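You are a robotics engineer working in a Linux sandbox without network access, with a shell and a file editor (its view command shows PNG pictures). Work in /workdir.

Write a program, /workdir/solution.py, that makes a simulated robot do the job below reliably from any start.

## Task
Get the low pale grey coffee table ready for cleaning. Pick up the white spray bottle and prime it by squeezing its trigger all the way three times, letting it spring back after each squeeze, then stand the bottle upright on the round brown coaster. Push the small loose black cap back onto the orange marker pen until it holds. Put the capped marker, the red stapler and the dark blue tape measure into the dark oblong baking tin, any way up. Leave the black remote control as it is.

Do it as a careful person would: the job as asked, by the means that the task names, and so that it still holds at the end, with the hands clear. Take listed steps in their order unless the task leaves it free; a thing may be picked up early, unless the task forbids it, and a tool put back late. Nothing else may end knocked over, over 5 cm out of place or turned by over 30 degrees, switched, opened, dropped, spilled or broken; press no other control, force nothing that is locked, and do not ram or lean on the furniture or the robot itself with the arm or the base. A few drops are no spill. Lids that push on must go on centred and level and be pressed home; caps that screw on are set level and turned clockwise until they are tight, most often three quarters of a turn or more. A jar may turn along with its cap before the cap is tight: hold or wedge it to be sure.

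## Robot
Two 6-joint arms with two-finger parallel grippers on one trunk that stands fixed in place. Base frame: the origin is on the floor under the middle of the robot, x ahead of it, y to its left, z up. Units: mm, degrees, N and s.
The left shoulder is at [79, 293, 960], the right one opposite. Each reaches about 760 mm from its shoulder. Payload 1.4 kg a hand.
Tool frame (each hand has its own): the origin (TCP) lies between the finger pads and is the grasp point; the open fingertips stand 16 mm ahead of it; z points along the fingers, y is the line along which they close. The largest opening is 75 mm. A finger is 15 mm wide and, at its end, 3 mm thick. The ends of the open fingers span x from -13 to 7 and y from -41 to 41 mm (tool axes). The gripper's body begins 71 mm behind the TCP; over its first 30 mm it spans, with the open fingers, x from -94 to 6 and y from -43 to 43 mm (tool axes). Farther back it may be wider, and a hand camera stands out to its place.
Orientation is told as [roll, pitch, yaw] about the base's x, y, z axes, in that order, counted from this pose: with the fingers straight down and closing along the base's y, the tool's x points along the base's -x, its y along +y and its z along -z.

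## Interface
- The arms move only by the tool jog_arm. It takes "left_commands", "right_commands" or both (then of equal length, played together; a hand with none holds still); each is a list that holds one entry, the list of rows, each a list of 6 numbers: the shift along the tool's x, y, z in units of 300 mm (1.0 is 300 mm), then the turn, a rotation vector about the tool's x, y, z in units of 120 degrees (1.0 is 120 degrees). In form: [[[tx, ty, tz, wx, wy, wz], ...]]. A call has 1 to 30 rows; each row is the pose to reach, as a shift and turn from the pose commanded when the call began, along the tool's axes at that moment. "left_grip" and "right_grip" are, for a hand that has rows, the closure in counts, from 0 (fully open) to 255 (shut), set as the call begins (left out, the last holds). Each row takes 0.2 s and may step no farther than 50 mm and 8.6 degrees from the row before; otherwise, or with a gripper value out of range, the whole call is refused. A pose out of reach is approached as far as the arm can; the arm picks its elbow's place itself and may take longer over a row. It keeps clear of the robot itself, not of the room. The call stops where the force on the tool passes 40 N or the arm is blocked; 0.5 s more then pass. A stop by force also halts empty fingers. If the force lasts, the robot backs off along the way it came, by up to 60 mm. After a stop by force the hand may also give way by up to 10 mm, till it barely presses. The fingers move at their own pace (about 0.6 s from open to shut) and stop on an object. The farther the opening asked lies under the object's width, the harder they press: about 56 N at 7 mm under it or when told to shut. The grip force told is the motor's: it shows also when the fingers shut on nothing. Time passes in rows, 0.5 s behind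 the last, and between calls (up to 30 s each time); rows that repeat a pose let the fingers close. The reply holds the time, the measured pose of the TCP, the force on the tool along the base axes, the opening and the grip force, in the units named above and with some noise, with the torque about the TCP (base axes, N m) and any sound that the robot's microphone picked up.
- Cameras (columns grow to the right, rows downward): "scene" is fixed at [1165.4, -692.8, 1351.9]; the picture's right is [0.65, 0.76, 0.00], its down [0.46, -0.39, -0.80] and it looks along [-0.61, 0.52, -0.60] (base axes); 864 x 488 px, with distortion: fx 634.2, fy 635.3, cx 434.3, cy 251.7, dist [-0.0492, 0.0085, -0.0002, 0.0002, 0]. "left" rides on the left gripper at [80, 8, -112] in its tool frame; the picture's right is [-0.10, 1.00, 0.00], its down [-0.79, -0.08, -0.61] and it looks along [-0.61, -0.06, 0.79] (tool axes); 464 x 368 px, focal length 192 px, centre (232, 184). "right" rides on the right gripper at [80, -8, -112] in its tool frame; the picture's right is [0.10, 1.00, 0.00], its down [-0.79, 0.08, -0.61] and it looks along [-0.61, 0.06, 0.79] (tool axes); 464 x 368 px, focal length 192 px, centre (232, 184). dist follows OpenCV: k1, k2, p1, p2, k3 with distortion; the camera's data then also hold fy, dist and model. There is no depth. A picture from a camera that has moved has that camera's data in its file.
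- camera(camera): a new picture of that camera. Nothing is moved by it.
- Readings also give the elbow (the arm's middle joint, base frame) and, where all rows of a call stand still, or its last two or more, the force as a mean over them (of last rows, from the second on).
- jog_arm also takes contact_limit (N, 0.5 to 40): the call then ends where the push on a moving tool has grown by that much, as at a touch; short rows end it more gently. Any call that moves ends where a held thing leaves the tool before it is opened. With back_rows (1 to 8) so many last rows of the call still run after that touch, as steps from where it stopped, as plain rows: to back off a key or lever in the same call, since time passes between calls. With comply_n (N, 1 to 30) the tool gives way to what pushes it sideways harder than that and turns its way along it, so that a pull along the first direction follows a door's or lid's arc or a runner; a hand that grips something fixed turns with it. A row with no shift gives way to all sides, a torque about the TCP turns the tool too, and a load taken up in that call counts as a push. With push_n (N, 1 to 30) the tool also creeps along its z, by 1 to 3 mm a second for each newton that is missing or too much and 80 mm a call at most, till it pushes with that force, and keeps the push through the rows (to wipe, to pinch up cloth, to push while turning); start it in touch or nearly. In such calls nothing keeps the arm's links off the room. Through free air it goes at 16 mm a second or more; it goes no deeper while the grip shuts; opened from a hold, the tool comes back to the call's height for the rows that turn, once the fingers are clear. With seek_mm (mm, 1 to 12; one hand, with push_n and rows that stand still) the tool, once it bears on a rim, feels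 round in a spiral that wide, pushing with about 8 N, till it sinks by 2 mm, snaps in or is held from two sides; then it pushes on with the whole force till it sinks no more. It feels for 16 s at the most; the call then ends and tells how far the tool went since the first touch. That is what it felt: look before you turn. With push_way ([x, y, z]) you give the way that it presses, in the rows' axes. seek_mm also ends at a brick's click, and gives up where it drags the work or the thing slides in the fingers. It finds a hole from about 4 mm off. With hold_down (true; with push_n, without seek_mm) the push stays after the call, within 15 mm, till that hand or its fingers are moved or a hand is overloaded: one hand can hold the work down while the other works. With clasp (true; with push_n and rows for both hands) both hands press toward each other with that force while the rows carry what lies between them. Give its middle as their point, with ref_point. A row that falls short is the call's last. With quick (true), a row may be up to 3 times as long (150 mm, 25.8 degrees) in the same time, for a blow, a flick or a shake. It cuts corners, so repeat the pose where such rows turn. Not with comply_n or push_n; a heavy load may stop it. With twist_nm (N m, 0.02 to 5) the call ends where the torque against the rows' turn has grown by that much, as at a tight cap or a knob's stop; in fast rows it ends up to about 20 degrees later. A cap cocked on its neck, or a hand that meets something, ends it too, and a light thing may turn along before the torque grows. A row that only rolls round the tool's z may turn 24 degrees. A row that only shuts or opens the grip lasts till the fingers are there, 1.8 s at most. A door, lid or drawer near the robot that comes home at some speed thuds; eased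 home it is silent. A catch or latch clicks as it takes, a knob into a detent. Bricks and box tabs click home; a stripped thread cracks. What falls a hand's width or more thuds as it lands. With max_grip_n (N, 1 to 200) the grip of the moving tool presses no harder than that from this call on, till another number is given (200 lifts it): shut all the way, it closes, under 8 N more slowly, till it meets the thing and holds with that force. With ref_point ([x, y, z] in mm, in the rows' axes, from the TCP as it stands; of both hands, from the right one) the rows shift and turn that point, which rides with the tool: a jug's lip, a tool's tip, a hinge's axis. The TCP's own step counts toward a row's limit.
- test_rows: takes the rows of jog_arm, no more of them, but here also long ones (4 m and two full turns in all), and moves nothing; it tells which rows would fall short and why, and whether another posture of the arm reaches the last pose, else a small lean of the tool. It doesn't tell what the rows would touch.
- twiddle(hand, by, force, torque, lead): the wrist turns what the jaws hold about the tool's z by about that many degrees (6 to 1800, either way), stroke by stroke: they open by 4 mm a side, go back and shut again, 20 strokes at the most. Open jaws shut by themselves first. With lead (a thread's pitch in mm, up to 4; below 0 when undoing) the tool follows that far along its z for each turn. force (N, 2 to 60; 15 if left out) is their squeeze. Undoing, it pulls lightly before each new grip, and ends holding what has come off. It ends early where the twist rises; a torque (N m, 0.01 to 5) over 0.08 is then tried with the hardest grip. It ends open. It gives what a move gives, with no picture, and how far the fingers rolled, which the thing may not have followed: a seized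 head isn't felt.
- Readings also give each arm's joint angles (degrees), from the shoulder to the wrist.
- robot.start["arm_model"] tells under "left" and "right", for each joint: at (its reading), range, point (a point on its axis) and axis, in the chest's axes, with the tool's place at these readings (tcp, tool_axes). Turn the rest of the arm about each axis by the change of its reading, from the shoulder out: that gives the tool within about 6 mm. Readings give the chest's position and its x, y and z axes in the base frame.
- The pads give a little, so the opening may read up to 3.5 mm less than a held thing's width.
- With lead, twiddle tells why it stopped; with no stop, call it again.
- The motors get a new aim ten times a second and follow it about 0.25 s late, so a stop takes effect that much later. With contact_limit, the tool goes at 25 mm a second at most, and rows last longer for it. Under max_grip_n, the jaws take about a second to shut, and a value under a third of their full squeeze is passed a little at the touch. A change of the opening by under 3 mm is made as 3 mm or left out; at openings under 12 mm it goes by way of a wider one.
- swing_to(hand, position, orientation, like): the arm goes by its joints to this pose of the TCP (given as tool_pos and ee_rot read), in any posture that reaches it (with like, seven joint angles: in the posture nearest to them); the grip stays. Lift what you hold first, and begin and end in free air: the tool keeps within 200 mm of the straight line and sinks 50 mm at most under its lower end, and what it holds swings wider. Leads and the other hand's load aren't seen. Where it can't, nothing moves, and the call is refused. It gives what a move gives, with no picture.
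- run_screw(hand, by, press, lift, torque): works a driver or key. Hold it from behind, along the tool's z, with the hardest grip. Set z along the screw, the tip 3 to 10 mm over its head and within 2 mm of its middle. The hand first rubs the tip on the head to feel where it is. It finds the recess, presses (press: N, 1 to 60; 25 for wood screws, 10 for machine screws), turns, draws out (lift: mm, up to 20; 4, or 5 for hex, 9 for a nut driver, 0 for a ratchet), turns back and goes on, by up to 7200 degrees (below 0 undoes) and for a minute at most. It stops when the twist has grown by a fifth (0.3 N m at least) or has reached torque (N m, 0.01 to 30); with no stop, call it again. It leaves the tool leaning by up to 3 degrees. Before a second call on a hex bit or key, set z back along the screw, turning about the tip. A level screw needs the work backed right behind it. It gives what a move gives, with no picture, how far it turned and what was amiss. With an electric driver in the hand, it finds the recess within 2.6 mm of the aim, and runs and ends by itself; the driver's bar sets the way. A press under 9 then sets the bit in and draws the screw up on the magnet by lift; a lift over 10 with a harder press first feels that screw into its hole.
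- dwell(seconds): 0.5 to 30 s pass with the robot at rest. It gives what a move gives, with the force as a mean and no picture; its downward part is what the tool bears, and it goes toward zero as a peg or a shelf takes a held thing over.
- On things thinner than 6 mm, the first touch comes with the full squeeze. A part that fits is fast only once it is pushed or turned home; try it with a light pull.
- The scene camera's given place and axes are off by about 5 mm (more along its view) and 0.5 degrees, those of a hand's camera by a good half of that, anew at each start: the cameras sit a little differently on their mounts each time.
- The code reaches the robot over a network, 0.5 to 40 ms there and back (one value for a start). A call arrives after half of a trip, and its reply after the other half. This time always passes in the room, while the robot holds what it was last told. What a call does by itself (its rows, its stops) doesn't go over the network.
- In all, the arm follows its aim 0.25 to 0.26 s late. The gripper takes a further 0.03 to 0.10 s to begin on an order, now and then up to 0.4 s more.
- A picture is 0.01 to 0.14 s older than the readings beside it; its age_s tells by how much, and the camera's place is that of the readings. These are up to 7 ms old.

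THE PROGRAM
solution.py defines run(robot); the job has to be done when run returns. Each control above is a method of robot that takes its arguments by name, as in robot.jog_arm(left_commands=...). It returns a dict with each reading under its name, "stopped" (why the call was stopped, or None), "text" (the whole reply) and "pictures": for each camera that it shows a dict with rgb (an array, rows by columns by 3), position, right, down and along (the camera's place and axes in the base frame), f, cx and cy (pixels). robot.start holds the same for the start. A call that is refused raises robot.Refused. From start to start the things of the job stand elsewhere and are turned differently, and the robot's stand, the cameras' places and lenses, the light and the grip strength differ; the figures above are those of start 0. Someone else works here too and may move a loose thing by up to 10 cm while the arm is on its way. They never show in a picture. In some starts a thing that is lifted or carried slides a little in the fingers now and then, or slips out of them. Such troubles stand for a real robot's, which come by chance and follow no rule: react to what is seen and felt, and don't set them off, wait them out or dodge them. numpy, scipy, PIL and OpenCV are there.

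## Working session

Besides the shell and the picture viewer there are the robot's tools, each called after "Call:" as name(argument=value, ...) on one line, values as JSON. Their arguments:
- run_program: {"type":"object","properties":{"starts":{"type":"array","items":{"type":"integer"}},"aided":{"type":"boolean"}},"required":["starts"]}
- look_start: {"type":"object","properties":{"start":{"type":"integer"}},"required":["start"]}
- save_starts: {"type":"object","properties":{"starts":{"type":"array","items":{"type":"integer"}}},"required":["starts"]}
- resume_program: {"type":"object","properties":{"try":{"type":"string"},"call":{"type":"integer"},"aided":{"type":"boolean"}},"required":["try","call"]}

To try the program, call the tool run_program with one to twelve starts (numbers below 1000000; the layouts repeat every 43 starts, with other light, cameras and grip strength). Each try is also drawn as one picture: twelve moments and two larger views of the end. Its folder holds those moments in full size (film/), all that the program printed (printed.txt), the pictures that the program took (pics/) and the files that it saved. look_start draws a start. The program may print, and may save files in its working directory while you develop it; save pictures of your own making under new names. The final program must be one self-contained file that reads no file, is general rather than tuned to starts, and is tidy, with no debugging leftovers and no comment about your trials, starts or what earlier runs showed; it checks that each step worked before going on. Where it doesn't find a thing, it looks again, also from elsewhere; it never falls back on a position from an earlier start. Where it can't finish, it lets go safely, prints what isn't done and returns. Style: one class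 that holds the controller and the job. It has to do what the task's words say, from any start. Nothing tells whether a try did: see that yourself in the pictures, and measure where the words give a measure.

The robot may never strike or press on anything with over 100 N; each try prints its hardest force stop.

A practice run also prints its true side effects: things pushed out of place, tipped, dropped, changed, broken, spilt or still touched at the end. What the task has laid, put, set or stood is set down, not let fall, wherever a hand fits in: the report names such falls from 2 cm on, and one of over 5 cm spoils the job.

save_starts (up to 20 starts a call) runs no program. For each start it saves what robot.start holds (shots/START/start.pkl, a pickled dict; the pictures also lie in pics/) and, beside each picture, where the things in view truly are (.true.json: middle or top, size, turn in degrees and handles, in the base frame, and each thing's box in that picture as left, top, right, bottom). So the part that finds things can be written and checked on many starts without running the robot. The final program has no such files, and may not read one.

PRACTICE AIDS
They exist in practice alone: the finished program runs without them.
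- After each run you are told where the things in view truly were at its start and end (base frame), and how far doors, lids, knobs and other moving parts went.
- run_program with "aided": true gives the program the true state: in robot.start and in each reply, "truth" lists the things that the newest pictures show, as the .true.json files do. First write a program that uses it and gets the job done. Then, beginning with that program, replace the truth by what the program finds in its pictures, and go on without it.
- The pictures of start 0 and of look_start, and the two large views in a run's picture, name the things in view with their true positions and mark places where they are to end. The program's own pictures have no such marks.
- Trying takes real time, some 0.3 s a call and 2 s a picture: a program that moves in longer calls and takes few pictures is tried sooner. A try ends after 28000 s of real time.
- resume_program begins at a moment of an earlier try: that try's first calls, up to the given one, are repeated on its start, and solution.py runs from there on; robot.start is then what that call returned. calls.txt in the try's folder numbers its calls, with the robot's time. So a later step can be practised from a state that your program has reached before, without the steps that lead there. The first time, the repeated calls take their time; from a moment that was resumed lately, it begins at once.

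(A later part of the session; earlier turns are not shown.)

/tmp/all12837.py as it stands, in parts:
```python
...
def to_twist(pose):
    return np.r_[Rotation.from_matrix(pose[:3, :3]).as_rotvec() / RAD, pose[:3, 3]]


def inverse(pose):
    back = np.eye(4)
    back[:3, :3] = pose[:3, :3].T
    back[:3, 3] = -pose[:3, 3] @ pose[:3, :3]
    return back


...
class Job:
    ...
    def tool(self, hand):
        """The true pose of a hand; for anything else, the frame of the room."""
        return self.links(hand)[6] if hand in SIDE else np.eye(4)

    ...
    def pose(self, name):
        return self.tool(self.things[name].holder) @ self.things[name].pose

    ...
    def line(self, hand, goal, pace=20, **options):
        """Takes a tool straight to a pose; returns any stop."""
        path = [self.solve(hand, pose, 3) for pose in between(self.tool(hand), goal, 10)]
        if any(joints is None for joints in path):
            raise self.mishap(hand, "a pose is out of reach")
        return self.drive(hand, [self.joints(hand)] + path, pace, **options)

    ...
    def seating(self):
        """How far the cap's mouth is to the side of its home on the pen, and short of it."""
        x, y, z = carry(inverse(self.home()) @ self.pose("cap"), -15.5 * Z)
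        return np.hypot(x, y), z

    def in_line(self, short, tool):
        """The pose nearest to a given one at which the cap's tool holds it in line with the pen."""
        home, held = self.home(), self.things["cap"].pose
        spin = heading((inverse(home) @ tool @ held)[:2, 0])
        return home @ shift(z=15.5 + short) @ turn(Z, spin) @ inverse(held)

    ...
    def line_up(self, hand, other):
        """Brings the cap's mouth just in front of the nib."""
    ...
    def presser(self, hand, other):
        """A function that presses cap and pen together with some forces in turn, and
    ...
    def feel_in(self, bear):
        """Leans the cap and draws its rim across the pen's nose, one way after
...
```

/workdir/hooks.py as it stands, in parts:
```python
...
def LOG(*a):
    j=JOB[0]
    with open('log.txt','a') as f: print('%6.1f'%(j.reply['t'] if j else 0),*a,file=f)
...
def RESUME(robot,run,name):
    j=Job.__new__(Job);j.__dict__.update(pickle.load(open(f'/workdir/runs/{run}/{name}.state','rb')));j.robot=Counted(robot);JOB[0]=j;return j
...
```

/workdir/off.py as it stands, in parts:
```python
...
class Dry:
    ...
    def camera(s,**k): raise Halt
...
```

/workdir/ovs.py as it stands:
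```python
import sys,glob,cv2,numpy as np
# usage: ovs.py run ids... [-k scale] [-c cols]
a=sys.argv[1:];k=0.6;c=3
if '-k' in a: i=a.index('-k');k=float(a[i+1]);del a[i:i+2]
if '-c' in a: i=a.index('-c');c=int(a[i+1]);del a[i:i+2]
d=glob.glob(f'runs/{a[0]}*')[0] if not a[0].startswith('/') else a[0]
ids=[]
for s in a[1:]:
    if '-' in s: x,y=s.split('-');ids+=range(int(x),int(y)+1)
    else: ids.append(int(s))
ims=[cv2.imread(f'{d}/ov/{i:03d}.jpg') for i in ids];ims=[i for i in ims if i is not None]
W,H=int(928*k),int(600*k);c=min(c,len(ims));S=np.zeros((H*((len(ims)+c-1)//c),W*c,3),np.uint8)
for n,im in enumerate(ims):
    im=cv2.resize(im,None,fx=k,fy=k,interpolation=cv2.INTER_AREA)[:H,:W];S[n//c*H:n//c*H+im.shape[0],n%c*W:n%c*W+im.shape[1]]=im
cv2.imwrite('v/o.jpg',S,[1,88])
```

Call:
run_program(starts=[0,5,3,19,21,22,23,24])

```text
start 0: the program ran to its end; ended at 560 s after 550 calls; force stops 0; side effects: none; picture: runs/031_start0/film.png
truly, at the start (base frame, mm): spray bottle middle [669.0, 140.0, 587.0], turned -7.0 degrees; spray bottle trigger middle [632.0, 145.0, 677.0], turned to -0.0 degrees (shut 0.0, open 20.0); coaster middle [640.0, 18.0, 455.0], turned -101.0 degrees; marker pen middle [437.0, -119.0, 459.0], turned 107.0 degrees; loaf tin middle [430.0, 41.0, 487.0], turned 0.0 degrees; stapler middle [357.0, -350.0, 468.0], turned 6.0 degrees; tape measure middle [286.0, 206.0, 485.0], turned -143.0 degrees; stapler arm middle [358.0, -350.0, 493.0], turned to -0.0 degrees (shut 0.0, open 9.0); marker cap middle [320.0, -68.0, 467.0], turned 0.0 degrees; remote control middle [695.0, -268.0, 461.0], turned 60.0 degrees; coffee table middle [505.0, 182.0, 225.0], turned 0.0 degrees
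truly, at the end (base frame, mm): spray bottle middle [644.0, 18.0, 593.0], turned -23.0 degrees; spray bottle trigger middle [610.0, 32.0, 683.0], turned to -0.0 degrees (shut 0.0, open 20.0); coaster middle [640.0, 18.0, 455.0], turned -101.0 degrees; marker pen middle [400.0, 22.0, 463.0], turned 92.0 degrees; loaf tin middle [430.0, 41.0, 487.0], turned 0.0 degrees; stapler middle [400.0, 57.0, 472.0], turned 3.0 degrees; tape measure middle [507.0, 42.0, 489.0], turned 91.0 degrees
truly, parts that move: spray bottle trigger turns from 0 (shut) to 20 (open) degrees: -0 at the start, -0 to 20 on the way, -0 at the end; stapler arm turns from 0 (shut) to 9 (open) degrees: -0 at the start, -0 to -0 on the way, -0 at the end
Mishaps: the bottle slipped from the fingers; the arm can't follow its path; the cap doesn't hold
The job is done.

start 5: the program ran to its end; ended at 371 s after 306 calls; force stops 0; side effects: none; picture: runs/031_start5/film.png
truly, at the start (base frame, mm): spray bottle middle [520.0, -4.0, 587.0], turned -70.0 degrees; spray bottle trigger middle [508.0, 31.0, 677.0], turned to -0.0 degrees (shut 0.0, open 20.0); coaster middle [511.0, -157.0, 455.0], turned -49.0 degrees; marker pen middle [348.0, -151.0, 459.0], turned 107.0 degrees; loaf tin middle [318.0, 40.0, 487.0], turned -91.0 degrees; stapler middle [279.0, -274.0, 468.0], turned 96.0 degrees; tape measure middle [325.0, 207.0, 485.0], turned 161.0 degrees; stapler arm middle [279.0, -273.0, 493.0], turned to -0.0 degrees (shut 0.0, open 9.0); coffee table middle [416.0, 150.0, 225.0], turned 0.0 degrees; marker cap middle [231.0, -100.0, 467.0], turned 0.0 degrees
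truly, at the end (base frame, mm): spray bottle middle [514.0, -167.0, 593.0], turned -47.0 degrees; spray bottle trigger middle [489.0, -140.0, 683.0], turned to -0.0 degrees (shut 0.0, open 20.0); coaster middle [511.0, -157.0, 455.0], turned -49.0 degrees; marker pen middle [341.0, 68.0, 463.0], turned -178.0 degrees; loaf tin middle [318.0, 40.0, 487.0], turned -91.0 degrees; stapler middle [300.0, 58.0, 472.0], turned 90.0 degrees; tape measure middle [320.0, -42.0, 489.0], turned 179.0 degrees
truly, parts that move: spray bottle trigger turns from 0 (shut) to 20 (open) degrees: -0 at the start, -0 to 20 on the way, -0 at the end; stapler arm turns from 0 (shut) to 9 (open) degrees: -0 at the start, -0 to -0 on the way, -0 at the end
The job is done.

start 3: the program ran to its end; ended at 548 s after 510 calls; force stops 0; side effects: none; picture: runs/031_start3/film.png
truly, at the start (base frame, mm): spray bottle middle [262.0, -67.0, 587.0], turned 24.0 degrees; spray bottle trigger middle [228.0, -82.0, 677.0], turned to -0.0 degrees (shut 0.0, open 20.0); coaster middle [315.0, 50.0, 455.0], turned -173.0 degrees; marker pen middle [479.0, 101.0, 459.0], turned -73.0 degrees; loaf tin middle [526.0, -116.0, 487.0], turned -84.0 degrees; stapler middle [647.0, 227.0, 468.0], turned -102.0 degrees; tape measure middle [403.0, -305.0, 485.0], turned 81.0 degrees; coffee table middle [411.0, -200.0, 225.0], turned 180.0 degrees; marker cap middle [596.0, 50.0, 467.0], turned 180.0 degrees; remote control middle [221.0, 250.0, 461.0], turned -120.0 degrees; stapler arm middle [647.0, 225.0, 493.0], turned to -0.0 degrees (shut 0.0, open 9.0)
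truly, at the end (base frame, mm): spray bottle middle [318.0, 46.0, 593.0], turned -1.0 degrees; spray bottle trigger middle [281.0, 47.0, 683.0], turned to -0.0 degrees (shut 0.0, open 20.0); coaster middle [315.0, 50.0, 455.0], turned -173.0 degrees; marker pen middle [554.0, -139.0, 463.0], turned 2.0 degrees; loaf tin middle [526.0, -116.0, 487.0], turned -84.0 degrees; stapler middle [524.0, -135.0, 472.0], turned -85.0 degrees; tape measure middle [523.0, -32.0, 489.0], turned 6.0 degrees
truly, parts that move: spray bottle trigger turns from 0 (shut) to 20 (open) degrees: -0 at the start, -0 to 20 on the way, -0 at the end; stapler arm turns from 0 (shut) to 9 (open) degrees: -0 at the start, -0 to -0 on the way, -0 at the end
Mishaps: the arm can't follow its path
The job is done.

start 19: the program ran to its end; ended at 329 s after 292 calls; force stops 0; side effects: none; picture: runs/031_start19/film.png
truly, at the start (base frame, mm): spray bottle middle [564.0, 148.0, 587.0], turned -141.0 degrees; spray bottle trigger middle [593.0, 170.0, 677.0], turned to -0.0 degrees (shut 0.0, open 20.0); coaster middle [629.0, -45.0, 455.0], turned 54.0 degrees; marker pen middle [437.0, -99.0, 459.0], turned 107.0 degrees; loaf tin middle [329.0, 80.0, 487.0], turned -167.0 degrees; stapler middle [323.0, -326.0, 468.0], turned -110.0 degrees; tape measure middle [311.0, 232.0, 485.0], turned -44.0 degrees; marker cap middle [320.0, -48.0, 467.0], turned 0.0 degrees; coffee table middle [505.0, 202.0, 225.0], turned 0.0 degrees; stapler arm middle [323.0, -327.0, 493.0], turned to -0.0 degrees (shut 0.0, open 9.0)
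truly, at the end (base frame, mm): spray bottle middle [631.0, -50.0, 593.0], turned 151.0 degrees; spray bottle trigger middle [663.0, -68.0, 683.0], turned to -0.0 degrees (shut 0.0, open 20.0); coaster middle [629.0, -45.0, 455.0], turned 54.0 degrees; marker pen middle [342.0, 99.0, 463.0], turned 104.0 degrees; loaf tin middle [329.0, 80.0, 487.0], turned -167.0 degrees; stapler middle [357.0, 72.0, 472.0], turned -166.0 degrees; tape measure middle [249.0, 60.0, 489.0], turned -76.0 degrees
truly, parts that move: spray bottle trigger turns from 0 (shut) to 20 (open) degrees: -0 at the start, -0 to 20 on the way, -0 at the end; stapler arm turns from 0 (shut) to 9 (open) degrees: -0 at the start, -0 to -0 on the way, -0 at the end
The job is done.

start 21: the program ran to its end; ended at 351 s after 304 calls; force stops 0; side effects: none; picture: runs/031_start21/film.png
truly, at the start (base frame, mm): spray bottle middle [633.0, 164.0, 587.0], turned -15.0 degrees; spray bottle trigger middle [597.0, 173.0, 677.0], turned to -0.0 degrees (shut 0.0, open 20.0); coaster middle [662.0, -29.0, 455.0], turned 73.0 degrees; marker pen middle [417.0, -51.0, 459.0], turned 107.0 degrees; loaf tin middle [360.0, 120.0, 487.0], turned 0.0 degrees; stapler middle [391.0, -271.0, 468.0], turned -42.0 degrees; tape measure middle [276.0, 321.0, 485.0], turned 96.0 degrees; coffee table middle [485.0, 250.0, 225.0], turned 0.0 degrees; stapler arm middle [392.0, -272.0, 493.0], turned to -0.0 degrees (shut 0.0, open 9.0); marker cap middle [300.0, 0.0, 467.0], turned 0.0 degrees; remote control middle [675.0, -200.0, 461.0], turned 60.0 degrees
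truly, at the end (base frame, mm): spray bottle middle [654.0, -26.0, 593.0], turned -31.0 degrees; coaster middle [662.0, -29.0, 455.0], turned 73.0 degrees; marker pen middle [335.0, 139.0, 463.0], turned 92.0 degrees; loaf tin middle [361.0, 119.0, 487.0], turned 0.0 degrees; stapler middle [335.0, 102.0, 472.0], turned 1.0 degrees; tape measure middle [443.0, 115.0, 489.0], turned 90.0 degrees
truly, parts that move: spray bottle trigger turns from 0 (shut) to 20 (open) degrees: -0 at the start, -0 to 20 on the way, -0 at the end; stapler arm turns from 0 (shut) to 9 (open) degrees: -0 at the start, -0 to -0 on the way, -0 at the end
The job is done.

start 22: the program ran to its end; ended at 513 s after 455 calls; force stops 0; side effects: none; picture: runs/031_start22/film.png
truly, at the start (base frame, mm): spray bottle middle [649.0, 119.0, 587.0], turned 142.0 degrees; spray bottle trigger middle [678.0, 97.0, 677.0], turned to -0.0 degrees (shut 0.0, open 20.0); coaster middle [602.0, -133.0, 455.0], turned 4.0 degrees; marker pen middle [437.0, -119.0, 459.0], turned 108.0 degrees; loaf tin middle [426.0, 87.0, 487.0], turned -156.0 degrees; stapler middle [287.0, -232.0, 468.0], turned -160.0 degrees; tape measure middle [442.0, 268.0, 485.0], turned 133.0 degrees; stapler arm middle [286.0, -232.0, 493.0], turned to -0.0 degrees (shut 0.0, open 9.0); marker cap middle [320.0, -68.0, 467.0], turned 0.0 degrees; coffee table middle [505.0, 182.0, 225.0], turned 0.0 degrees
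truly, at the end (base frame, mm): spray bottle middle [592.0, -148.0, 593.0], turned 137.0 degrees; spray bottle trigger middle [618.0, -173.0, 683.0], turned to -0.0 degrees (shut 0.0, open 20.0); coaster middle [603.0, -133.0, 455.0], turned 5.0 degrees; marker pen middle [455.0, 84.0, 463.0], turned 114.0 degrees; loaf tin middle [426.0, 87.0, 487.0], turned -156.0 degrees; stapler middle [445.0, 115.0, 472.0], turned -158.0 degrees; tape measure middle [354.0, 45.0, 489.0], turned 114.0 degrees
truly, parts that move: spray bottle trigger turns from 0 (shut) to 20 (open) degrees: -0 at the start, -0 to 20 on the way, -0 at the end; stapler arm turns from 0 (shut) to 9 (open) degrees: -0 at the start, -0 to -0 on the way, -0 at the end
Mishaps: the arm met something; the stapler has been moved; the stapler slid in the fingers
The job is done.

start 23: the program ran to its end; ended at 330 s after 278 calls; force stops 0; side effects: none; picture: runs/031_start23/film.png
truly, at the start (base frame, mm): spray bottle middle [621.0, 6.0, 587.0], turned 106.0 degrees; spray bottle trigger middle [631.0, -30.0, 677.0], turned to -0.0 degrees (shut 0.0, open 20.0); coaster middle [633.0, -153.0, 455.0], turned 102.0 degrees; marker pen middle [419.0, -151.0, 459.0], turned 108.0 degrees; loaf tin middle [449.0, 55.0, 487.0], turned 110.0 degrees; stapler middle [267.0, -281.0, 468.0], turned 31.0 degrees; tape measure middle [277.0, 227.0, 485.0], turned 65.0 degrees; stapler arm middle [268.0, -280.0, 493.0], turned to -0.0 degrees (shut 0.0, open 9.0); marker cap middle [302.0, -100.0, 467.0], turned 0.0 degrees; coffee table middle [487.0, 150.0, 225.0], turned 0.0 degrees; remote control middle [677.0, -300.0, 461.0], turned 60.0 degrees
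truly, at the end (base frame, mm): spray bottle middle [638.0, -160.0, 593.0], turned 141.0 degrees; spray bottle trigger middle [667.0, -183.0, 683.0], turned to -0.0 degrees (shut 0.0, open 20.0); coaster middle [633.0, -153.0, 455.0], turned 102.0 degrees; marker pen middle [484.0, 36.0, 463.0], turned 20.0 degrees; loaf tin middle [449.0, 55.0, 487.0], turned 110.0 degrees; stapler middle [443.0, 27.0, 472.0], turned -70.0 degrees; tape measure middle [427.0, 130.0, 489.0], turned 20.0 degrees
truly, parts that move: spray bottle trigger turns from 0 (shut) to 20 (open) degrees: -0 at the start, -0 to 20 on the way, -0 at the end; stapler arm turns from 0 (shut) to 9 (open) degrees: -0 at the start, -0 to -0 on the way, -0 at the end
The job is done.

start 24: the program ran to its end; ended at 445 s after 368 calls; force stops 0; side effects: none; picture: runs/031_start24/film.png
truly, at the start (base frame, mm): spray bottle middle [518.0, -91.0, 587.0], turned 38.0 degrees; spray bottle trigger middle [489.0, -113.0, 677.0], turned to -0.0 degrees (shut 0.0, open 20.0); coaster middle [545.0, -219.0, 455.0], turned 175.0 degrees; marker pen middle [387.0, -276.0, 459.0], turned 107.0 degrees; loaf tin middle [264.0, -60.0, 487.0], turned 5.0 degrees; stapler middle [348.0, -519.0, 468.0], turned 111.0 degrees; tape measure middle [468.0, 109.0, 485.0], turned 171.0 degrees; stapler arm middle [348.0, -518.0, 493.0], turned to -0.0 degrees (shut 0.0, open 9.0); marker cap middle [270.0, -225.0, 467.0], turned 0.0 degrees; remote control middle [645.0, -425.0, 461.0], turned 60.0 degrees
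truly, at the end (base frame, mm): spray bottle middle [548.0, -218.0, 593.0], turned 4.0 degrees; spray bottle trigger middle [511.0, -221.0, 683.0], turned to -0.0 degrees (shut 0.0, open 20.0); coaster middle [545.0, -219.0, 455.0], turned 175.0 degrees; marker pen middle [243.0, -44.0, 463.0], turned -85.0 degrees; loaf tin middle [264.0, -60.0, 487.0], turned 5.0 degrees; stapler middle [246.0, -74.0, 472.0], turned -174.0 degrees; tape measure middle [341.0, -58.0, 489.0], turned 95.0 degrees
truly, parts that move: spray bottle trigger turns from 0 (shut) to 20 (open) degrees: -0 at the start, -0 to 20 on the way, -0 at the end; stapler arm turns from 0 (shut) to 9 (open) degrees: -0 at the start, -0 to -0 on the way, -0 at the end
Mishaps: the arm met something; the arm can't follow its path
The job is done.
```

```bash
cd /workdir && for r in 22 24 0 3; do echo "== $r"; grep -vE " (match|seek|nib) " runs/031_start$r/log.txt | grep -B5 -A1 "TROUBLE" | cut -c1-250; done; cat ends2.py
```

```text
== 22
 108.9 squeezed 50.4 True
 111.4 PIC 23 right
 111.4 PIC 24 scene
 112.7 STOP out of reach ['right hand out of reach, approached as far as the arm can: row 2 (row 2: the arm would meet the other arm; short by 7.0 mm and 2.0 degrees)']
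 112.7 glide right 3.3 1.4
 112.7 TROUBLE the arm met something [('prime_bottle', 1875), ('squeeze', 1844), ('glide', 1177)]
 116.8 PIC 25 scene
--
 404.8 ready stapler 4.63
 411.8 PIC 96 right
 413.7 glide right 2.1 0.4
 413.7 PIC 97 right
 416.9 PIC 98 right
 416.9 TROUBLE the stapler has been moved [('<lambda>', 2282), ('stow', 2205), ('fetch', 1765), ('take', 1647), ('grasp', 1627), ('confirm', 1591)]
 416.9 PIC 99 scene
--
 434.2 PIC 102 right
 434.2 pivot stapler 0.15 (23.777465129188403, 8.999999999999657)
 434.2 PIC 103 scene
 434.2 PIC 104 right
 441.3 glide right 1.0 0.5
 441.3 TROUBLE the stapler slid in the fingers [('<lambda>', 2282), ('stow', 2205), ('fetch', 1765), ('take', 1654)]
 441.3 PIC 105 scene
== 24
  98.3 SOUND heard: click
 102.1 squeezed 51.7 True
 104.6 PIC 21 left
 105.8 STOP out of reach ['left hand out of reach, approached as far as the arm can: row 2 (row 2: the arm would meet the other arm; short by 5.0 mm and 1.0 degrees)']
 105.8 glide left 2.6 0.9
 105.8 TROUBLE the arm met something [('prime_bottle', 1875), ('squeeze', 1844), ('glide', 1177)]
 107.7 PIC 22 scene
--
 125.4 glide left 1.7 1.1
 126.7 glide left 2.0 0.8
 127.9 glide left 1.5 0.4
 127.9 PIC 26 left
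 127.9 left hand would fall short: row 6, 7 (row 6: the arm would meet the other arm; short by 5.0 mm and 0.0 degrees; no clear posture reaches the last pose from here; it does with the tool turned by [15.0, 0.0, 0.0] degrees about the base axes)
 127.9 TROUBLE the arm can't follow its path [('prime_bottle', 1875), ('squeeze', 1844), ('glide', 1171), ('line', 1165), ('drive', 1152), ('send', 1123)]
 129.6 PIC 27 scene
--
 328.2 CHECKPOINT putmarker call 278
 328.2 corners [[2.0, 1.9, 4.6], [2.2, 1.8, 4.6], [3.0, 1.8, 7.3], [1.8, 1.8, 7.3]]
 344.1 PIC 68 scene
 344.1 PIC 69 left
 347.1 glide left 18.4 1.7
 347.1 TROUBLE the arm met something [('<lambda>', 2281), ('stow', 2209), ('lay', 1673), ('glide', 1177)]
 349.3 PIC 70 scene
== 0
  68.8 PIC 11 left
  70.5 glide left 1.4 0.3
  72.3 take bottle left off [-0.1   0.14  0.25  0.13 -0.94  0.11] grip [  0. 141.   0.   0.   0. 254.]
  73.7 width 23.9 25 55.6
  78.0 STOP stopped in row 17 (left hand): the held thing left the tool; the commanded pose is now the measured one []
  78.0 TROUBLE the bottle slipped from the fingers [('prime_bottle', 1860), ('fetch', 1765), ('take', 1648), ('glide', 1171), ('line', 1165), ('drive', 1152), ('send', 1131), ('check_holds', 1321)]
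  78.0 PIC 12 scene
--
 341.9 push 18 [  6.5 -10.8]
 343.1 push 21 [  7.3 -12.2]
 344.2 push 24 [  7.9 -13.8]
 345.4 push 27 [  8.6 -15.7]
 345.4 right hand would fall short: row 1 (row 1: the arm would meet the other arm; short by 4.0 mm and 1.0 degrees; no clear posture reaches the last pose from here)
 351.8 TROUBLE the cap doesn't hold [('cap_pen', 2144)]
 353.7 PIC 88 scene
== 3
import sys,glob,cv2,numpy as np
ims=[]
for d in sorted(glob.glob(f'/workdir/runs/{sys.argv[1]}_*')):
    fs=sorted(f for f in glob.glob(d+'/pics/*.png') if 'scene' not in f)
    for k in map(int,sys.argv[2:] or [1]):
        c=cv2.imread(fs[-k]);c=np.clip(255*(c/255.)**.7,0,255).astype(np.uint8);cv2.putText(c,d.split('_')[-1]+' '+fs[-k].split('/')[-1],(5,22),0,.6,(0,255,255),2);ims.append(c)
while len(ims)%4: ims.append(ims[0]*0)
cv2.imwrite('/workdir/v/o.jpg',np.vstack([np.hstack(ims[i:i+4]) for i in range(0,len(ims),4)]))
```

```bash
cd /workdir && python ends2.py 031 1
```

```text
(no output)
```

View /workdir/v/o.jpg

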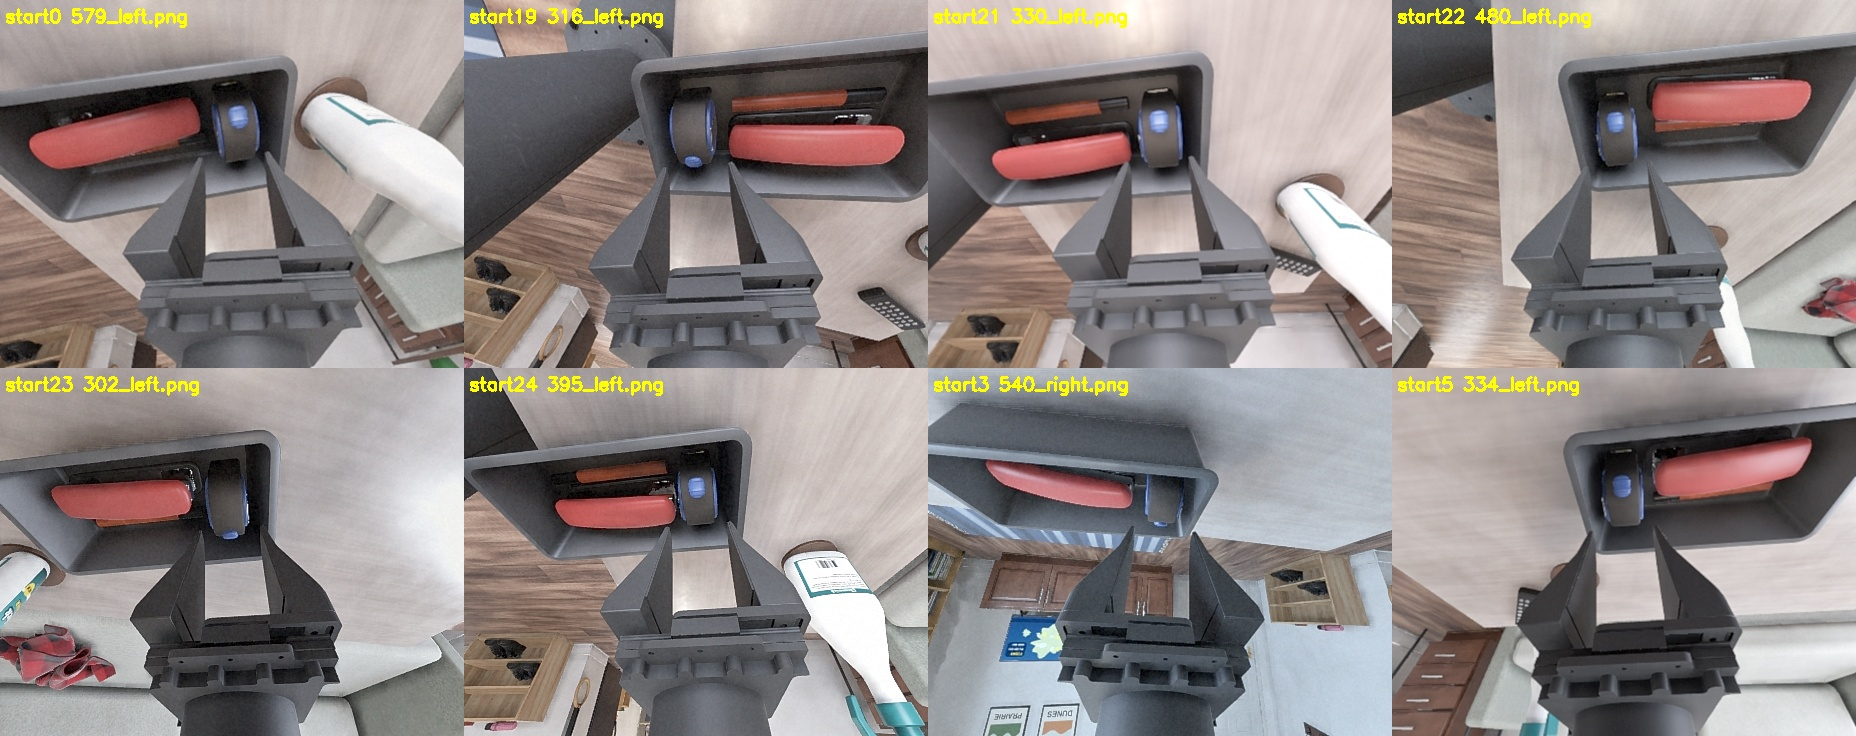

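```bash
cd /workdir && grep -vE " (match|seek|nib|PIC) " runs/031_start0/log.txt | awk '/mating plan/{f=1} f' | head -60 | cut -c1-150; grep -E "squeeze" runs/03[01]*/log.txt | sed 's/.*_start//; s/log.txt//' | awk '{printf "%s ", ($3=="squeeze"? "\n" $1 $5 : $4)}'
```

```text
 205.7 mating plan 4.96 (-0.0, array([ -6.32,  62.28, 137.08, -49.24, -41.77, -68.1 ]), array([-47.16,  69.35,  72.89,  -2.61,  18.26, -62.68]))
 224.7 CHECKPOINT faced call 179
 224.7 tip (1.0, 1.0, 0.2, array([-1.2,  0.2,  0. ,  0. , -0.4, -0.2]))
 224.7 line up True 1.7 59.2
 228.7 tip (1.0, 1.0, 0.2, array([-1. , -0.1,  0. ,  0.4, -0.5, -0.3]))
 228.7 line up True 0.7 36.1
 231.1 tip (1.0, 1.0, 0.2, array([-1.2,  0.3,  0. , -0. , -0.4, -0.3]))
 231.1 line up True 1.3 26.8
 233.4 slide [ 2.8 19.1]
 234.8 slide [ 1.7 13.2]
 236.3 slide [0.9 6.4]
 237.7 seat 0 [1.7 0. ]
 238.8 push 6 [ 2.4 -2.2]
 240.1 push 9 [ 2.4 -4.6]
 241.3 push 12 [ 3.7 -6.1]
 242.6 push 15 [ 4.9 -7.5]
 243.8 push 18 [ 5.7 -9.4]
 244.9 push 21 [  5.8 -11.4]
 246.1 push 24 [  6.5 -12.6]
 247.4 push 27 [  7.9 -14.8]
 248.6 push 30 [  9.4 -16.2]
 255.5 tip (1.0, 1.0, 0.2, array([-0.8, -0.3,  0. ,  0.7, -0.7, -0.3]))
 255.5 line up True 4.1 34.6
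 257.9 tip (1.0, 1.0, 0.2, array([-1.2, -0.4,  0. ,  0.3, -0.4, -0.2]))
 257.9 line up True 2.0 37.9
 260.3 tip (1.0, 1.0, 0.4, array([-1.7, -0.1,  0. , -0. , -0.3, -0.3]))
 260.3 line up True 5.7 27.9
 262.7 tip (1.0, 0.93, 0.1, array([-0.5,  0.1,  0. ,  0.2, -0.5, -0.2]))
 262.7 line up True 1.3 25.3
 265.9 slide [ 1.3 18.7]
 267.4 slide [ 1.  17.3]
 269.2 slide [1.9 9.8]
 270.6 seat 0 [0.8 8.4]
 275.1 seat 1 [4.6 7.5]
 279.7 seat 2 [ 2.7 -1.4]
 280.9 push 6 [ 2.6 -3.3]
 282.1 push 9 [ 2.4 -4.7]
 283.3 push 12 [ 1.1 -6.4]
 284.5 push 15 [ 2.1 -8.2]
 285.7 push 18 [  2.6 -10.1]
 286.8 push 21 [  2.8 -12. ]
 288.0 push 24 [  3.8 -13.8]
 289.2 push 27 [  5.2 -15.6]
 290.3 STOP stopped in row 3 (left hand): the arm was blocked (arm near the other arm); the commanded pose is now the measured one []
 292.7 tip (1.0, 0.62, 0.2, array([ 0.1,  0.6,  0. ,  0.8, -1.6, -0. ]))
 292.7 line up True 3.4 12.7
 295.5 tip (1.0, 0.95, 0.1, array([-0.6, -0.1,  0. ,  0.4, -0.7, -0.2]))
 295.5 line up True 5.2 34.0
 297.9 tip (1.0, 1.0, 0.4, array([-1.7, -0.6,  0. ,  0.4, -0.7, -0.1]))
 297.9 line up True 6.0 27.2
 299.9 tip (1.0, 0.93, 0.1, array([-0.6,  0.4,  0. , -0.1, -0.2, -0.2]))
 299.9 line up True 1.1 25.8
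 303.1 slide [ 1.7 17.3]
 304.6 slide [ 2.  11.8]
 306.1 slide [2.7 9.1]
 307.5 seat 0 [2.  8.1]
 312.1 seat 1 [1.9 7. ]
 316.6 seat 2 [ 29.8 -10.6]
 320.5 tip (1.0, 0.95, 0.1, array([-0.8,  0.5,  0. , -0.2, -0. , -0.1]))
 320.5 line up True 1.9 27.4

0/:2.43 49.1 49.1 51.7 
1/:2.24 49.0 51.2 51.0 
10/:1.45 50.8 51.7 50.7 
13/:2.03 50.0 49.0 49.0 
17/:2.54 49.9 49.9 50.3 
2/:2.98 49.5 50.2 48.2 
3/:1.21 50.5 49.7 51.0 
4/:2.3 50.9 49.3 50.2 
5/:1.18 49.4 50.2 50.2 
6/:2.14 52.2 52.5 50.9 
0/:2.39 49.4 50.7 50.7 
19/:1.92 47.9 50.1 47.9 
21/:2.53 50.3 52.2 50.3 
22/:2.7 50.4 the 
22/:2.74 50.4 50.1 
23/:1.91 51.2 50.2 51.7 
24/:1.75 51.7 the 
24/:1.96 the 
24/:1.97 50.6 50.4 
3/:1.06 51.8 49.7 51.6 
5/:1.45 50.2 50.6 51.5 
```

```bash
cd /workdir && grep -vE " (match|seek|nib|PIC|tip|slide|line up) " runs/031_start0/log.txt | awk '$1>320' | grep -E "mating|seat|push|snap|pull|TROUBLE|STOP" | cut -c1-150 | awk '{$1="";printf "%s |",$0} END{print ""}'; for r in runs/0{28,29,30,31}*; do echo -n "${r#runs/} "; grep -B1 -A1 "heard: snap" $r/log.txt | grep push | tail -1 | cut -c8-40 | tr '\n' ' '; grep "mating plan" $r/log.txt | tail -1 | cut -c8-150; done
```

```text
 seat 0 [2.4 0.6] | push 6 [ 2.9 -2.3] | push 9 [ 4.3 -5.3] | push 12 [ 5.4 -6.8] | push 15 [ 5.7 -8.6] | push 18 [ 6.5 -10.8] | push 21 [ 7.3 -12.2] | push 24 [ 7.9 -13.8] | push 27 [ 8.6 -15.7] | TROUBLE the cap doesn't hold [('cap_pen', 2144)] | mating plan 6.13 (1.0, array([ -4.51, 72.67, 142.48, -49.95, -41.19, -82.59]), array([-51.5 , 70.2 , 97.03, -27.66, 23.23, -91.53])) | seat 0 [1.9 0.1] | push 6 [ 0.5 -2.1] | push 9 [ 0.9 -3.7] | push 12 [ 0.2 -4.5] | push 15 [ 0.6 -5.6] | push 18 [ 3.1 -7.5] | push 21 [ 2.5 -7.9] | push 24 [ 3.3 -9.6] | push 27 [ 4.1 -10.7] | push 30 [ 5.7 -11.9] | seat 0 [1.8 5.8]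 | seat 1 [4.4 5.8] | seat 2 [1.4 6.2] | seat 3 [3.7 6.1] | seat 4 [ 4. -3.1] | push 6 [ 4. -4.3] | push 9 [ 2.5 -5.4] | push 12 [ 2.7 -6.5] | push 15 [ 1.8 -7.9] | push 18 [ 2.4 -9.6] | push 21 [ 1.7 -10.1] | SOUND heard: snap | push 24 [ 2.7 -11.3] | pull -2.9 [8.5 0.2] |
028_start11 push 12 [ 2.4 -5.3] mating plan 6.14 (1.0, array([-24.52,  71.75, 111.05, -26.52,  47.94,  50.17]), array([ 18.12,  90.7 , 109.22, -66.83, -43.38,  89.59]))
028_start12 push 12 [ 2.7 -7.2] mating plan 5.06 (0.0016394200980016649, array([ 20.47,  20.26, 143.54, -23.16, -33.69, -57.27]), array([-27.52,  43.29, 131.71, -51.1 ,  31.19
028_start14 push 18 [ 1.7 -5.9] mating plan 4.87 (0.3826589209247402, array([ -6.49,  87.55,  76.67,  58.41,  28.87, -92.53]), array([ 30.27,  79.79,  88.08,  -4.06, -47.84,  
028_start15 push 12 [ 3.8 -7.4] mating plan 5.62 (0.42135309708629337, array([  5.44,  67.78, 135.41, -68.12, -32.77, -91.05]), array([-43.15,  73.04, 102.63, -61.12,  17.45, 
028_start16 push 12 [ 3.7 -4.9] mating plan 6.79 (1.0, array([  8.21,  69.94, 122.98, -15.8 , -43.91, -60.57]), array([-37.01,  82.32,  86.99, -33.03,  52.59, -35.56]))
028_start17 push 12 [ 2.7 -6.2] mating plan 5.15 (-0.0, array([-35.93,  55.11, 115.75, -33.77,  42.07,  48.78]), array([  2.27,  55.3 , 137.35, -39.82, -41.28,  91.07]))
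028_start18 push 12 [ 2.5 -6.7] mating plan 5.37 (-0.0, array([ 31.28,  56.97,  97.09,  16.65, -38.98, -47.62]), array([-10.41,  66.89, 109.65,  -5.26,  56.85, -90.07]))
028_start9 push 15 [ 4.1 -5.3] mating plan 6.81 (1.0, array([ -8.47,  64.24, 145.12, -33.68, -48.84, -65.37]), array([-46.49,  73.73,  85.79,  -8.3 ,  36.49, -74.94]))
029_start11 mating plan 5.78 (0.5910559979928643, array([-43.71,  71.67,  77.36,  21.02,  51.  ,  28.09]), array([-10.31,  82.6 ,  92.84,  56.01, -47.7 ,  
029_start12 mating plan 5.23 (0.05921468888507775, array([ 27.65,  55.67,  98.86,  28.28, -49.22, -42.85]), array([-15.42,  66.44, 125.62, -47.07,  56.89, 
029_start15 mating plan 6.25 (0.3245838137588775, array([  -5.43,   82.09,  105.41,  -47.45,  -40.1 , -100.08]), array([-41.84,  98.12,  55.42, -40.07,  17
029_start17 029_start18 mating plan 5.47 (0.21964154996580496, array([ 32.26,  69.68,  90.21,  12.99, -40.58, -48.22]), array([ -9.95,  80.09, 103.79, -11.77,  55.93, 
029_start9 mating plan 6.38 (1.0, array([ -4.72,  73.76, 146.1 , -55.22, -38.96, -57.21]), array([-46.87,  85.53,  76.68, -13.12,  37.98, -83.49]))
030_start0 push 15 [ 5.9 -7.5] mating plan 5.22 (0.22810154874601699, array([ -6.59,  69.4 , 118.5 , -39.68, -48.37, -87.94]), array([-45.61,  73.53,  85.71, -46.24,  28.79, 
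030_start1 push 18 [  6. -11.] mating plan 5.94 (0.8427145947815268, array([ -5.59,  74.34, 113.21, -29.56, -45.09, -76.15]), array([-42.7 ,  88.88,  71.91, -45.67,  18.52, -
030_start10 push 18 [ 3.5 -8.2] mating plan 6.68 (1.0, array([  4.97,  62.51, 110.09,  18.19, -28.89, -95.06]), array([-43.52,  78.12, 100.09, -60.61,  29.57, -54.65]))
030_start13 push 15 [ 1.8 -6.3] mating plan 4.46 (-0.0, array([ -3.51,  87.49,  69.72,  33.28, -34.45,  51.52]), array([-44.79,  72.19, 102.43, -60.33,  47.04,  53.61]))
030_start17 push 12 [ 4.5 -7.7] mating plan 4.3 (0.14627985178177028, array([  3.8 ,  95.79,  55.42,  49.66,  35.48, -62.12]), array([ 48.68,  73.35, 100.35, -42.03,   8.17,  
030_start2 push 15 [ 3.9 -8.2] mating plan 7.43 (1.0, array([ 33.71,  87.92,  52.59,  61.8 , -48.49, -36.75]), array([ -8.48,  94.83,  73.07,  40.22,  67.78, -45.56]))
030_start3 push 15 [ 3.2 -6.2] mating plan 4.4 (-0.0, array([  3.56,  38.31, 131.5 ,  -4.62, -28.57,  97.02]), array([-43.17,  32.04, 124.44, -21.8 ,   1.72, -88.6 ]))
030_start4 push 15 [ 4.8 -4. ] mating plan 6.54 (1.0, array([ -3.59,  63.03, 142.02, -23.04, -39.46, -66.5 ]), array([-46.66,  77.15,  86.06, -12.86,  38.56, -82.4 ]))
030_start5 030_start6 push 18 [ 5.3 -8.9] mating plan 5.45 (0.17105207895002175, array([  3.08,  86.95,  97.98, -45.62, -52.46, -62.51]), array([-40.7 ,  72.82,  81.67, -12.75,  -2.19, 
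031_start0 push 24 [  2.7 -11.3] mating plan 6.13 (1.0, array([ -4.51,  72.67, 142.48, -49.95, -41.19, -82.59]), array([-51.5 ,  70.2 ,  97.03, -27.66,  23.23, -91.53]))
031_start19 push 15 [ 3.2 -7.5] mating plan 6.19 (1.0, array([ -2.71,  59.58, 132.14, -11.04, -37.74, -71.55]), array([-45.39,  74.73,  80.59,  -4.9 ,  30.86, -78.42]))
031_start21 push 12 [ 5.3 -7.9] mating plan 11.91 (1.0, array([ -8.72,  54.11, 135.88, -40.51, -50.1 , -62.88]), array([-44.49,  70.46,  62.61,   2.38,  26.76, -17.57]))
031_start22 push 12 [ 2.1 -1. ] mating plan 6.96 (1.0, array([ -2.9 ,  71.46, 118.17, -41.37, -51.84, -70.78]), array([-44.14,  73.76,  85.51, -44.03,  25.54,  -0.24]))
031_start23 push 12 [ 2.4 -6. ] mating plan 5.81 (1.0, array([ 13.35,  84.95,  70.55,  67.14, -35.71, -84.3 ]), array([-44.19,  68.79, 115.75, -53.73,  14.06, -91.94]))
031_start24 push 18 [ 5.7 -6.1] mating plan 4.98 (0.11733107795420229, array([  5.17,  85.6 ,  49.93,  34.07,  47.32, -62.17]), array([ 42.88,  63.58,  84.19, -19.51,  14.15, 
031_start3 push 12 [ 5.8 -7.8] mating plan 4.13 (-0.0, array([ -5.31,  47.49, 137.58, -16.24, -34.85,  92.5 ]), array([-51.72,  40.6 , 115.89, -17.47,  -5.37, -91.36]))
031_start5 push 15 [ 2.5 -5.8] mating plan 4.94 (-0.0, array([-30.18,  73.4 , 116.91, -21.16,  52.55,  28.75]), array([ 33.07,  66.1 , 132.22, -42.13, -21.91,  93.79]))
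```

```bash
cd /workdir && ls -t x*.py | head -3; cat $(ls -t x*.py | head -1); cat build.py; grep -E "take (pen|cap)|PIC" runs/031_start0/log.txt | awk '$1>170 && $1<262' | cut -c1-150
```

```text
x9.py
x8.py
x7.py


def presser2(self, hand, other):
    home = self.home(); tool = self.in_line(0, self.tool(other)); rest = self.aim(hand); sag = self.arms[other].sag
    gives = {arm: np.array([yielding(self.links(arm), home[:3, 3], sign * way) for way in home[:3, :3].T])
             for arm, sign in ((hand, 1), (other, -1))}
    def bear(forces, tilts=None):
        forces = np.array(forces, float); tilts = np.zeros_like(forces) if tilts is None else tilts
        pivot = home @ shift(z=9)
        tools = np.array([pivot @ from_twist(np.r_[t, 0, 0, 0]) @ inverse(pivot) @ tool for t in tilts])
        rests = {hand: rest, other: self.readings_for(other, tools) + sag}
        return self.send({arm: tool_at(arm, rests[arm] + forces @ gives[arm]) for arm in rests})
    return bear

def feel(self, bear, var):
    stopped = bear(np.outer(np.linspace(0, FIRST_PUSH if var == 'A' else 1.5, 4), Z)); H = []
    for stroke in range(9):
        aside, away = self.seating(); H.append((round(aside, 1), round(away, 1)))
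        if stopped or aside > 10 or not ENTERED < away < 15 or stroke == 8: break
        if var == 'A':
            sweep = (1 + stroke / 5) * np.sin(np.linspace(0, 2 * np.pi, 19))
            stopped = bear([*np.outer(sweep, turn(Z, 67.5 * stroke)[:3, 0]) + 0.3 * Z, 2 * Z, FIRST_PUSH * Z])
        else:
            tilt, amp = {'B': (8, 2), 'C': (8, 1.2), 'D': (4, 2)}[var]
            d = turn(Z, 137 * stroke)[:3, 0]; t = np.arange(1, 21)
            side = np.interp(t, [0, 4, 6, 12, 16, 19], [0, -1, -1, 1, 1, 0]) * amp
            lean = np.interp(t, [0, 5, 12, 17], [0, 1, 1, 0]) * tilt
            push = np.interp(t, [0, 2, 12, 17], [1, 0, 0.3, 2.5])
            stopped = bear(np.outer(side, d) + np.outer(push, Z), np.outer(lean, np.cross(Z, d)))
    LOG('RESULT', var, 'in' if not stopped and aside < 9 and away <= ENTERED else 'out', len(H) - 1, H)

def run(robot):
    j = Job(robot); j.attempt(j.survey)
    def setup():
        global HANDS
        HANDS = j.fetch_pen_and_cap(); j.face_off(*HANDS)
    if not j.attempt(setup, 3): return
    fails = 0
    for k in range(12):
        hand, other = HANDS
        try:
            j.line_up(hand, other)
            sag = j.arms[other].sag; S = []
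            for short in (19, 13, 6):
                j.line(other, j.in_line(short, j.tool(other)), 3); j.arms[other].sag = sag; S.append(np.round(j.seating(), 1).tolist())
            LOG('slide', S)
            bear = presser2(j, hand, other)
            feel(j, bear, 'ABCD'[k % 4])
            bear(np.outer([1, 0], Z))
            j.line(other, j.in_line(36, j.tool(other)), 5)
        except Exception as e:
            LOG('TROUBLE', repr(e)); fails += 1
            if fails > 2 or not j.attempt(lambda: (j.withdraw(), setup()), 2): break
import sys,glob,re
src=''.join(open(f).read() for f in sorted(glob.glob('/workdir/src/*.py')))
if len(sys.argv)>1 and sys.argv[1]=='final':
    out=''.join(l for l in src.splitlines(True) if '#DEV' not in l).rstrip()+'\n'
else:
    out=src+'\n\n'+open('/workdir/devtools.py').read()+open('/workdir/hooks.py').read()+'install()\n'+(open(sys.argv[1]).read() if len(sys.argv)>1 else '')
open('/workdir/solution.py','w').write(out);compile(out,'solution.py','exec');print(len(out.splitlines()),'lines')
 177.8 PIC 28 right
 180.8 PIC 29 right
 184.5 take pen right off [-0.01 -0.05  0.01 -0.8   0.28 -0.37] grip [  0.  90.   0. -11.   0. -35.]
 187.8 PIC 30 right
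 196.5 PIC 31 left
 196.5 PIC 32 scene
 198.6 PIC 33 left
 198.6 PIC 34 scene
 202.3 take cap left off [-0.04 -0.41  0.19 -0.68  0.34 -0.22] grip [116. 116. -21.   0.   0.  10.]
 205.7 PIC 35 left
 218.5 PIC 36 scene
 218.5 PIC 37 right
 224.7 PIC 38 scene
 224.7 PIC 39 left
 224.7 PIC 40 scene
 224.7 PIC 41 right
 224.7 PIC 42 left
 228.7 PIC 43 scene
 228.7 PIC 44 right
 228.7 PIC 45 left
 231.1 PIC 46 scene
 231.1 PIC 47 right
 231.1 PIC 48 left
 255.5 PIC 49 scene
 255.5 PIC 50 right
 255.5 PIC 51 left
 257.9 PIC 52 scene
 257.9 PIC 53 right
 257.9 PIC 54 left
 260.3 PIC 55 scene
 260.3 PIC 56 right
 260.3 PIC 57 left
```

```bash
cd /workdir && cat zoom.py; python ovs.py 031_start0 46 47 48 49 50 51 -k 0.7 -c 3
```

```text
from off import *
# zoom.py run name size id... : raw (brightened) and overlaid crops round a thing
run,name,size=sys.argv[1],sys.argv[2],int(sys.argv[3]);T=[]
for n in sys.argv[4:]:
    j,v=load(run,int(n));j.study(v);back=inverse(j.eye(v.camera))
    c=project(v,carry(back@j.pose(name),(50*Z if name in('pen','marker') else 0*Z)));o=np.clip(np.rint(c-size/2),0,v.size-size).astype(int)
    k=400//size;rgb=v.raw['rgb'] if v.camera in SIDE else v.rgb.astype(np.uint8)
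    im=cv2.resize(rgb[o[1]:o[1]+size,o[0]:o[0]+size,::-1].copy(),None,fx=k,fy=k,interpolation=cv2.INTER_CUBIC)
    im=(255*(im/255.)**0.6).astype(np.uint8);ov=im.copy()
    for m in j.things:
        if m in(name,'pen','cap','marker'): draw(ov,v,SHAPES[m],back@j.pose(m),k,off=o)
    cv2.putText(ov,f'{n} {v.camera}',(5,20),0,.6,(0,255,255),2);T.append(np.vstack([im,ov]))
cv2.imwrite('v/o.jpg',np.hstack(T),[1,90])
```

View /workdir/v/o.jpg

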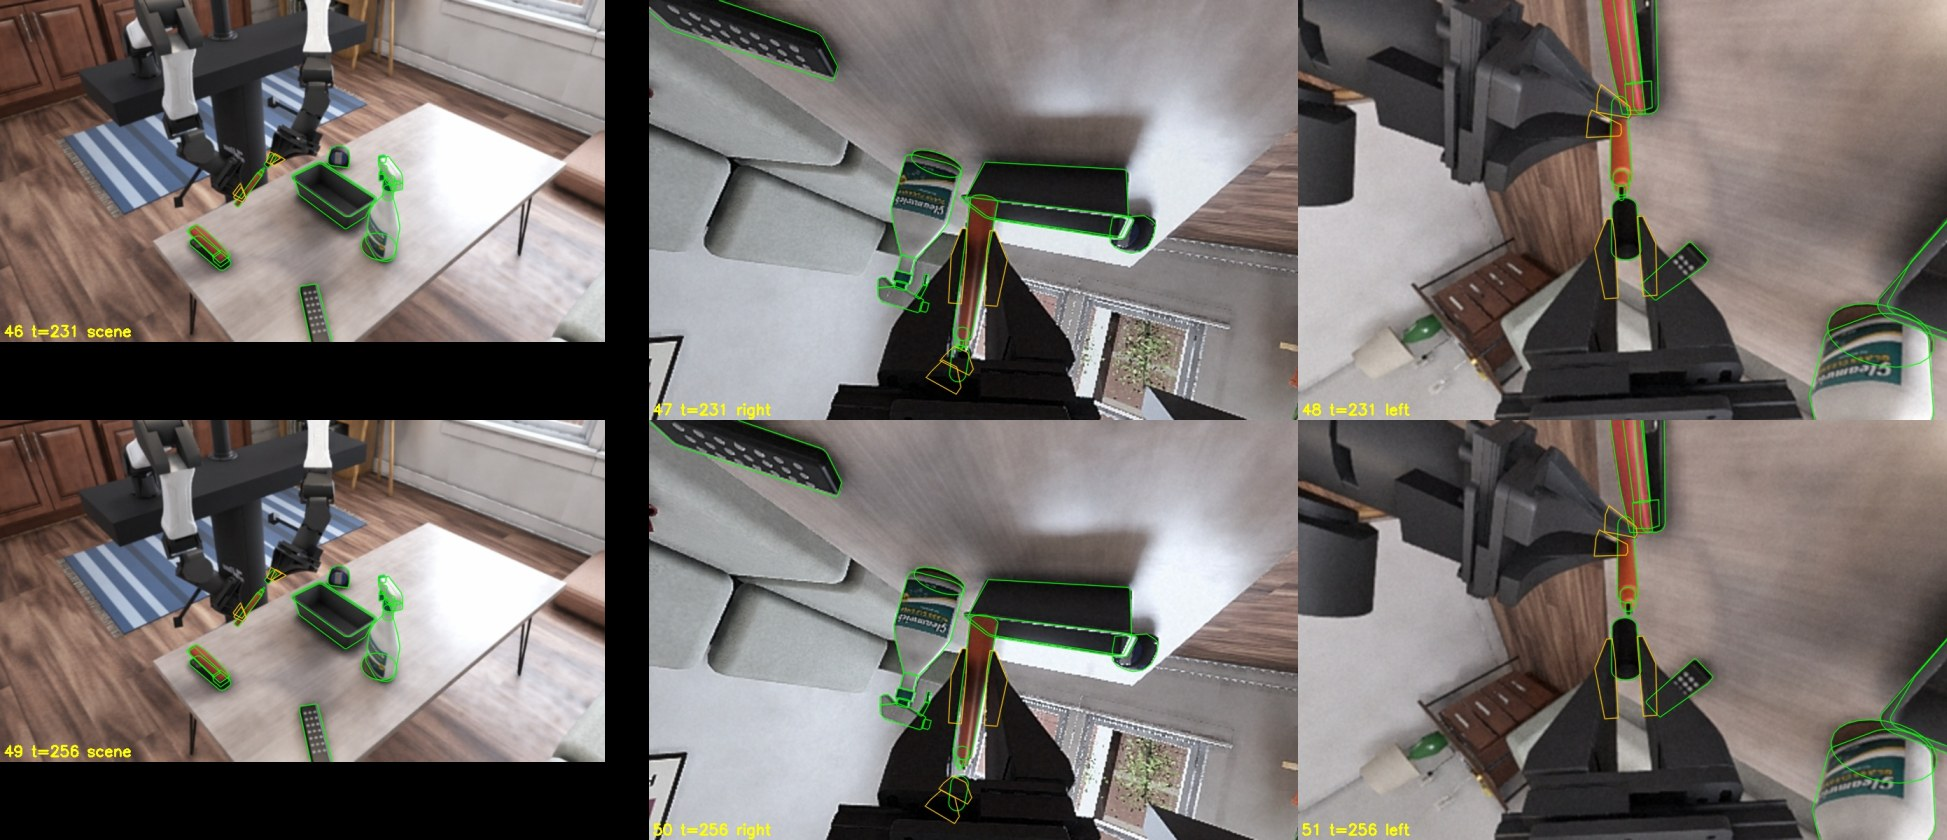

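```bash
cd /workdir && cat > x10.py <<'E'


def tell(j, tag):
    r = j.robot.camera(camera='scene'); tr = {t['name']: t for t in r.get('truth') or []}
    if tag == 'lined': LOG(tr.get('marker pen'), tr.get('marker cap'))
    rel = inverse(j.pose('pen')) @ j.pose('cap')
    LOG(tag, np.round(j.seating(), 1), 'tilt read', to_twist(rel)[:3].round(1), np.round(np.degrees(np.arccos(rel[2, 2])), 1), 'F', j.reply['left_wrist_force'], j.reply['right_wrist_force'],
        {m: {k: v for k, v in tr[m].items() if k in ('centre', 'yaw', 'tilt', 'axes', 'axis')} for m in ('marker pen', 'marker cap') if m in tr})

def run(robot):
    j = RESUME(robot, '031_start0', 'faced')
    hand, other = j.things['pen'].holder, j.things['cap'].holder
    j.line_up(hand, other); tell(j, 'lined')
    sag = j.arms[other].sag
    for short in (19, 13, 6):
        j.line(other, j.in_line(short, j.tool(other)), 3); j.arms[other].sag = sag
    bear = j.presser(hand, other); j.feel_in(bear); tell(j, 'in')
    for push in range(3, 30, 3):
        bear(np.outer([push + 1, push + 2, push + 3], Z)); tell(j, push + 3)
        if 'snap' in j.heard: break
E
python build.py x10.py
```

```text
2386 lines
```

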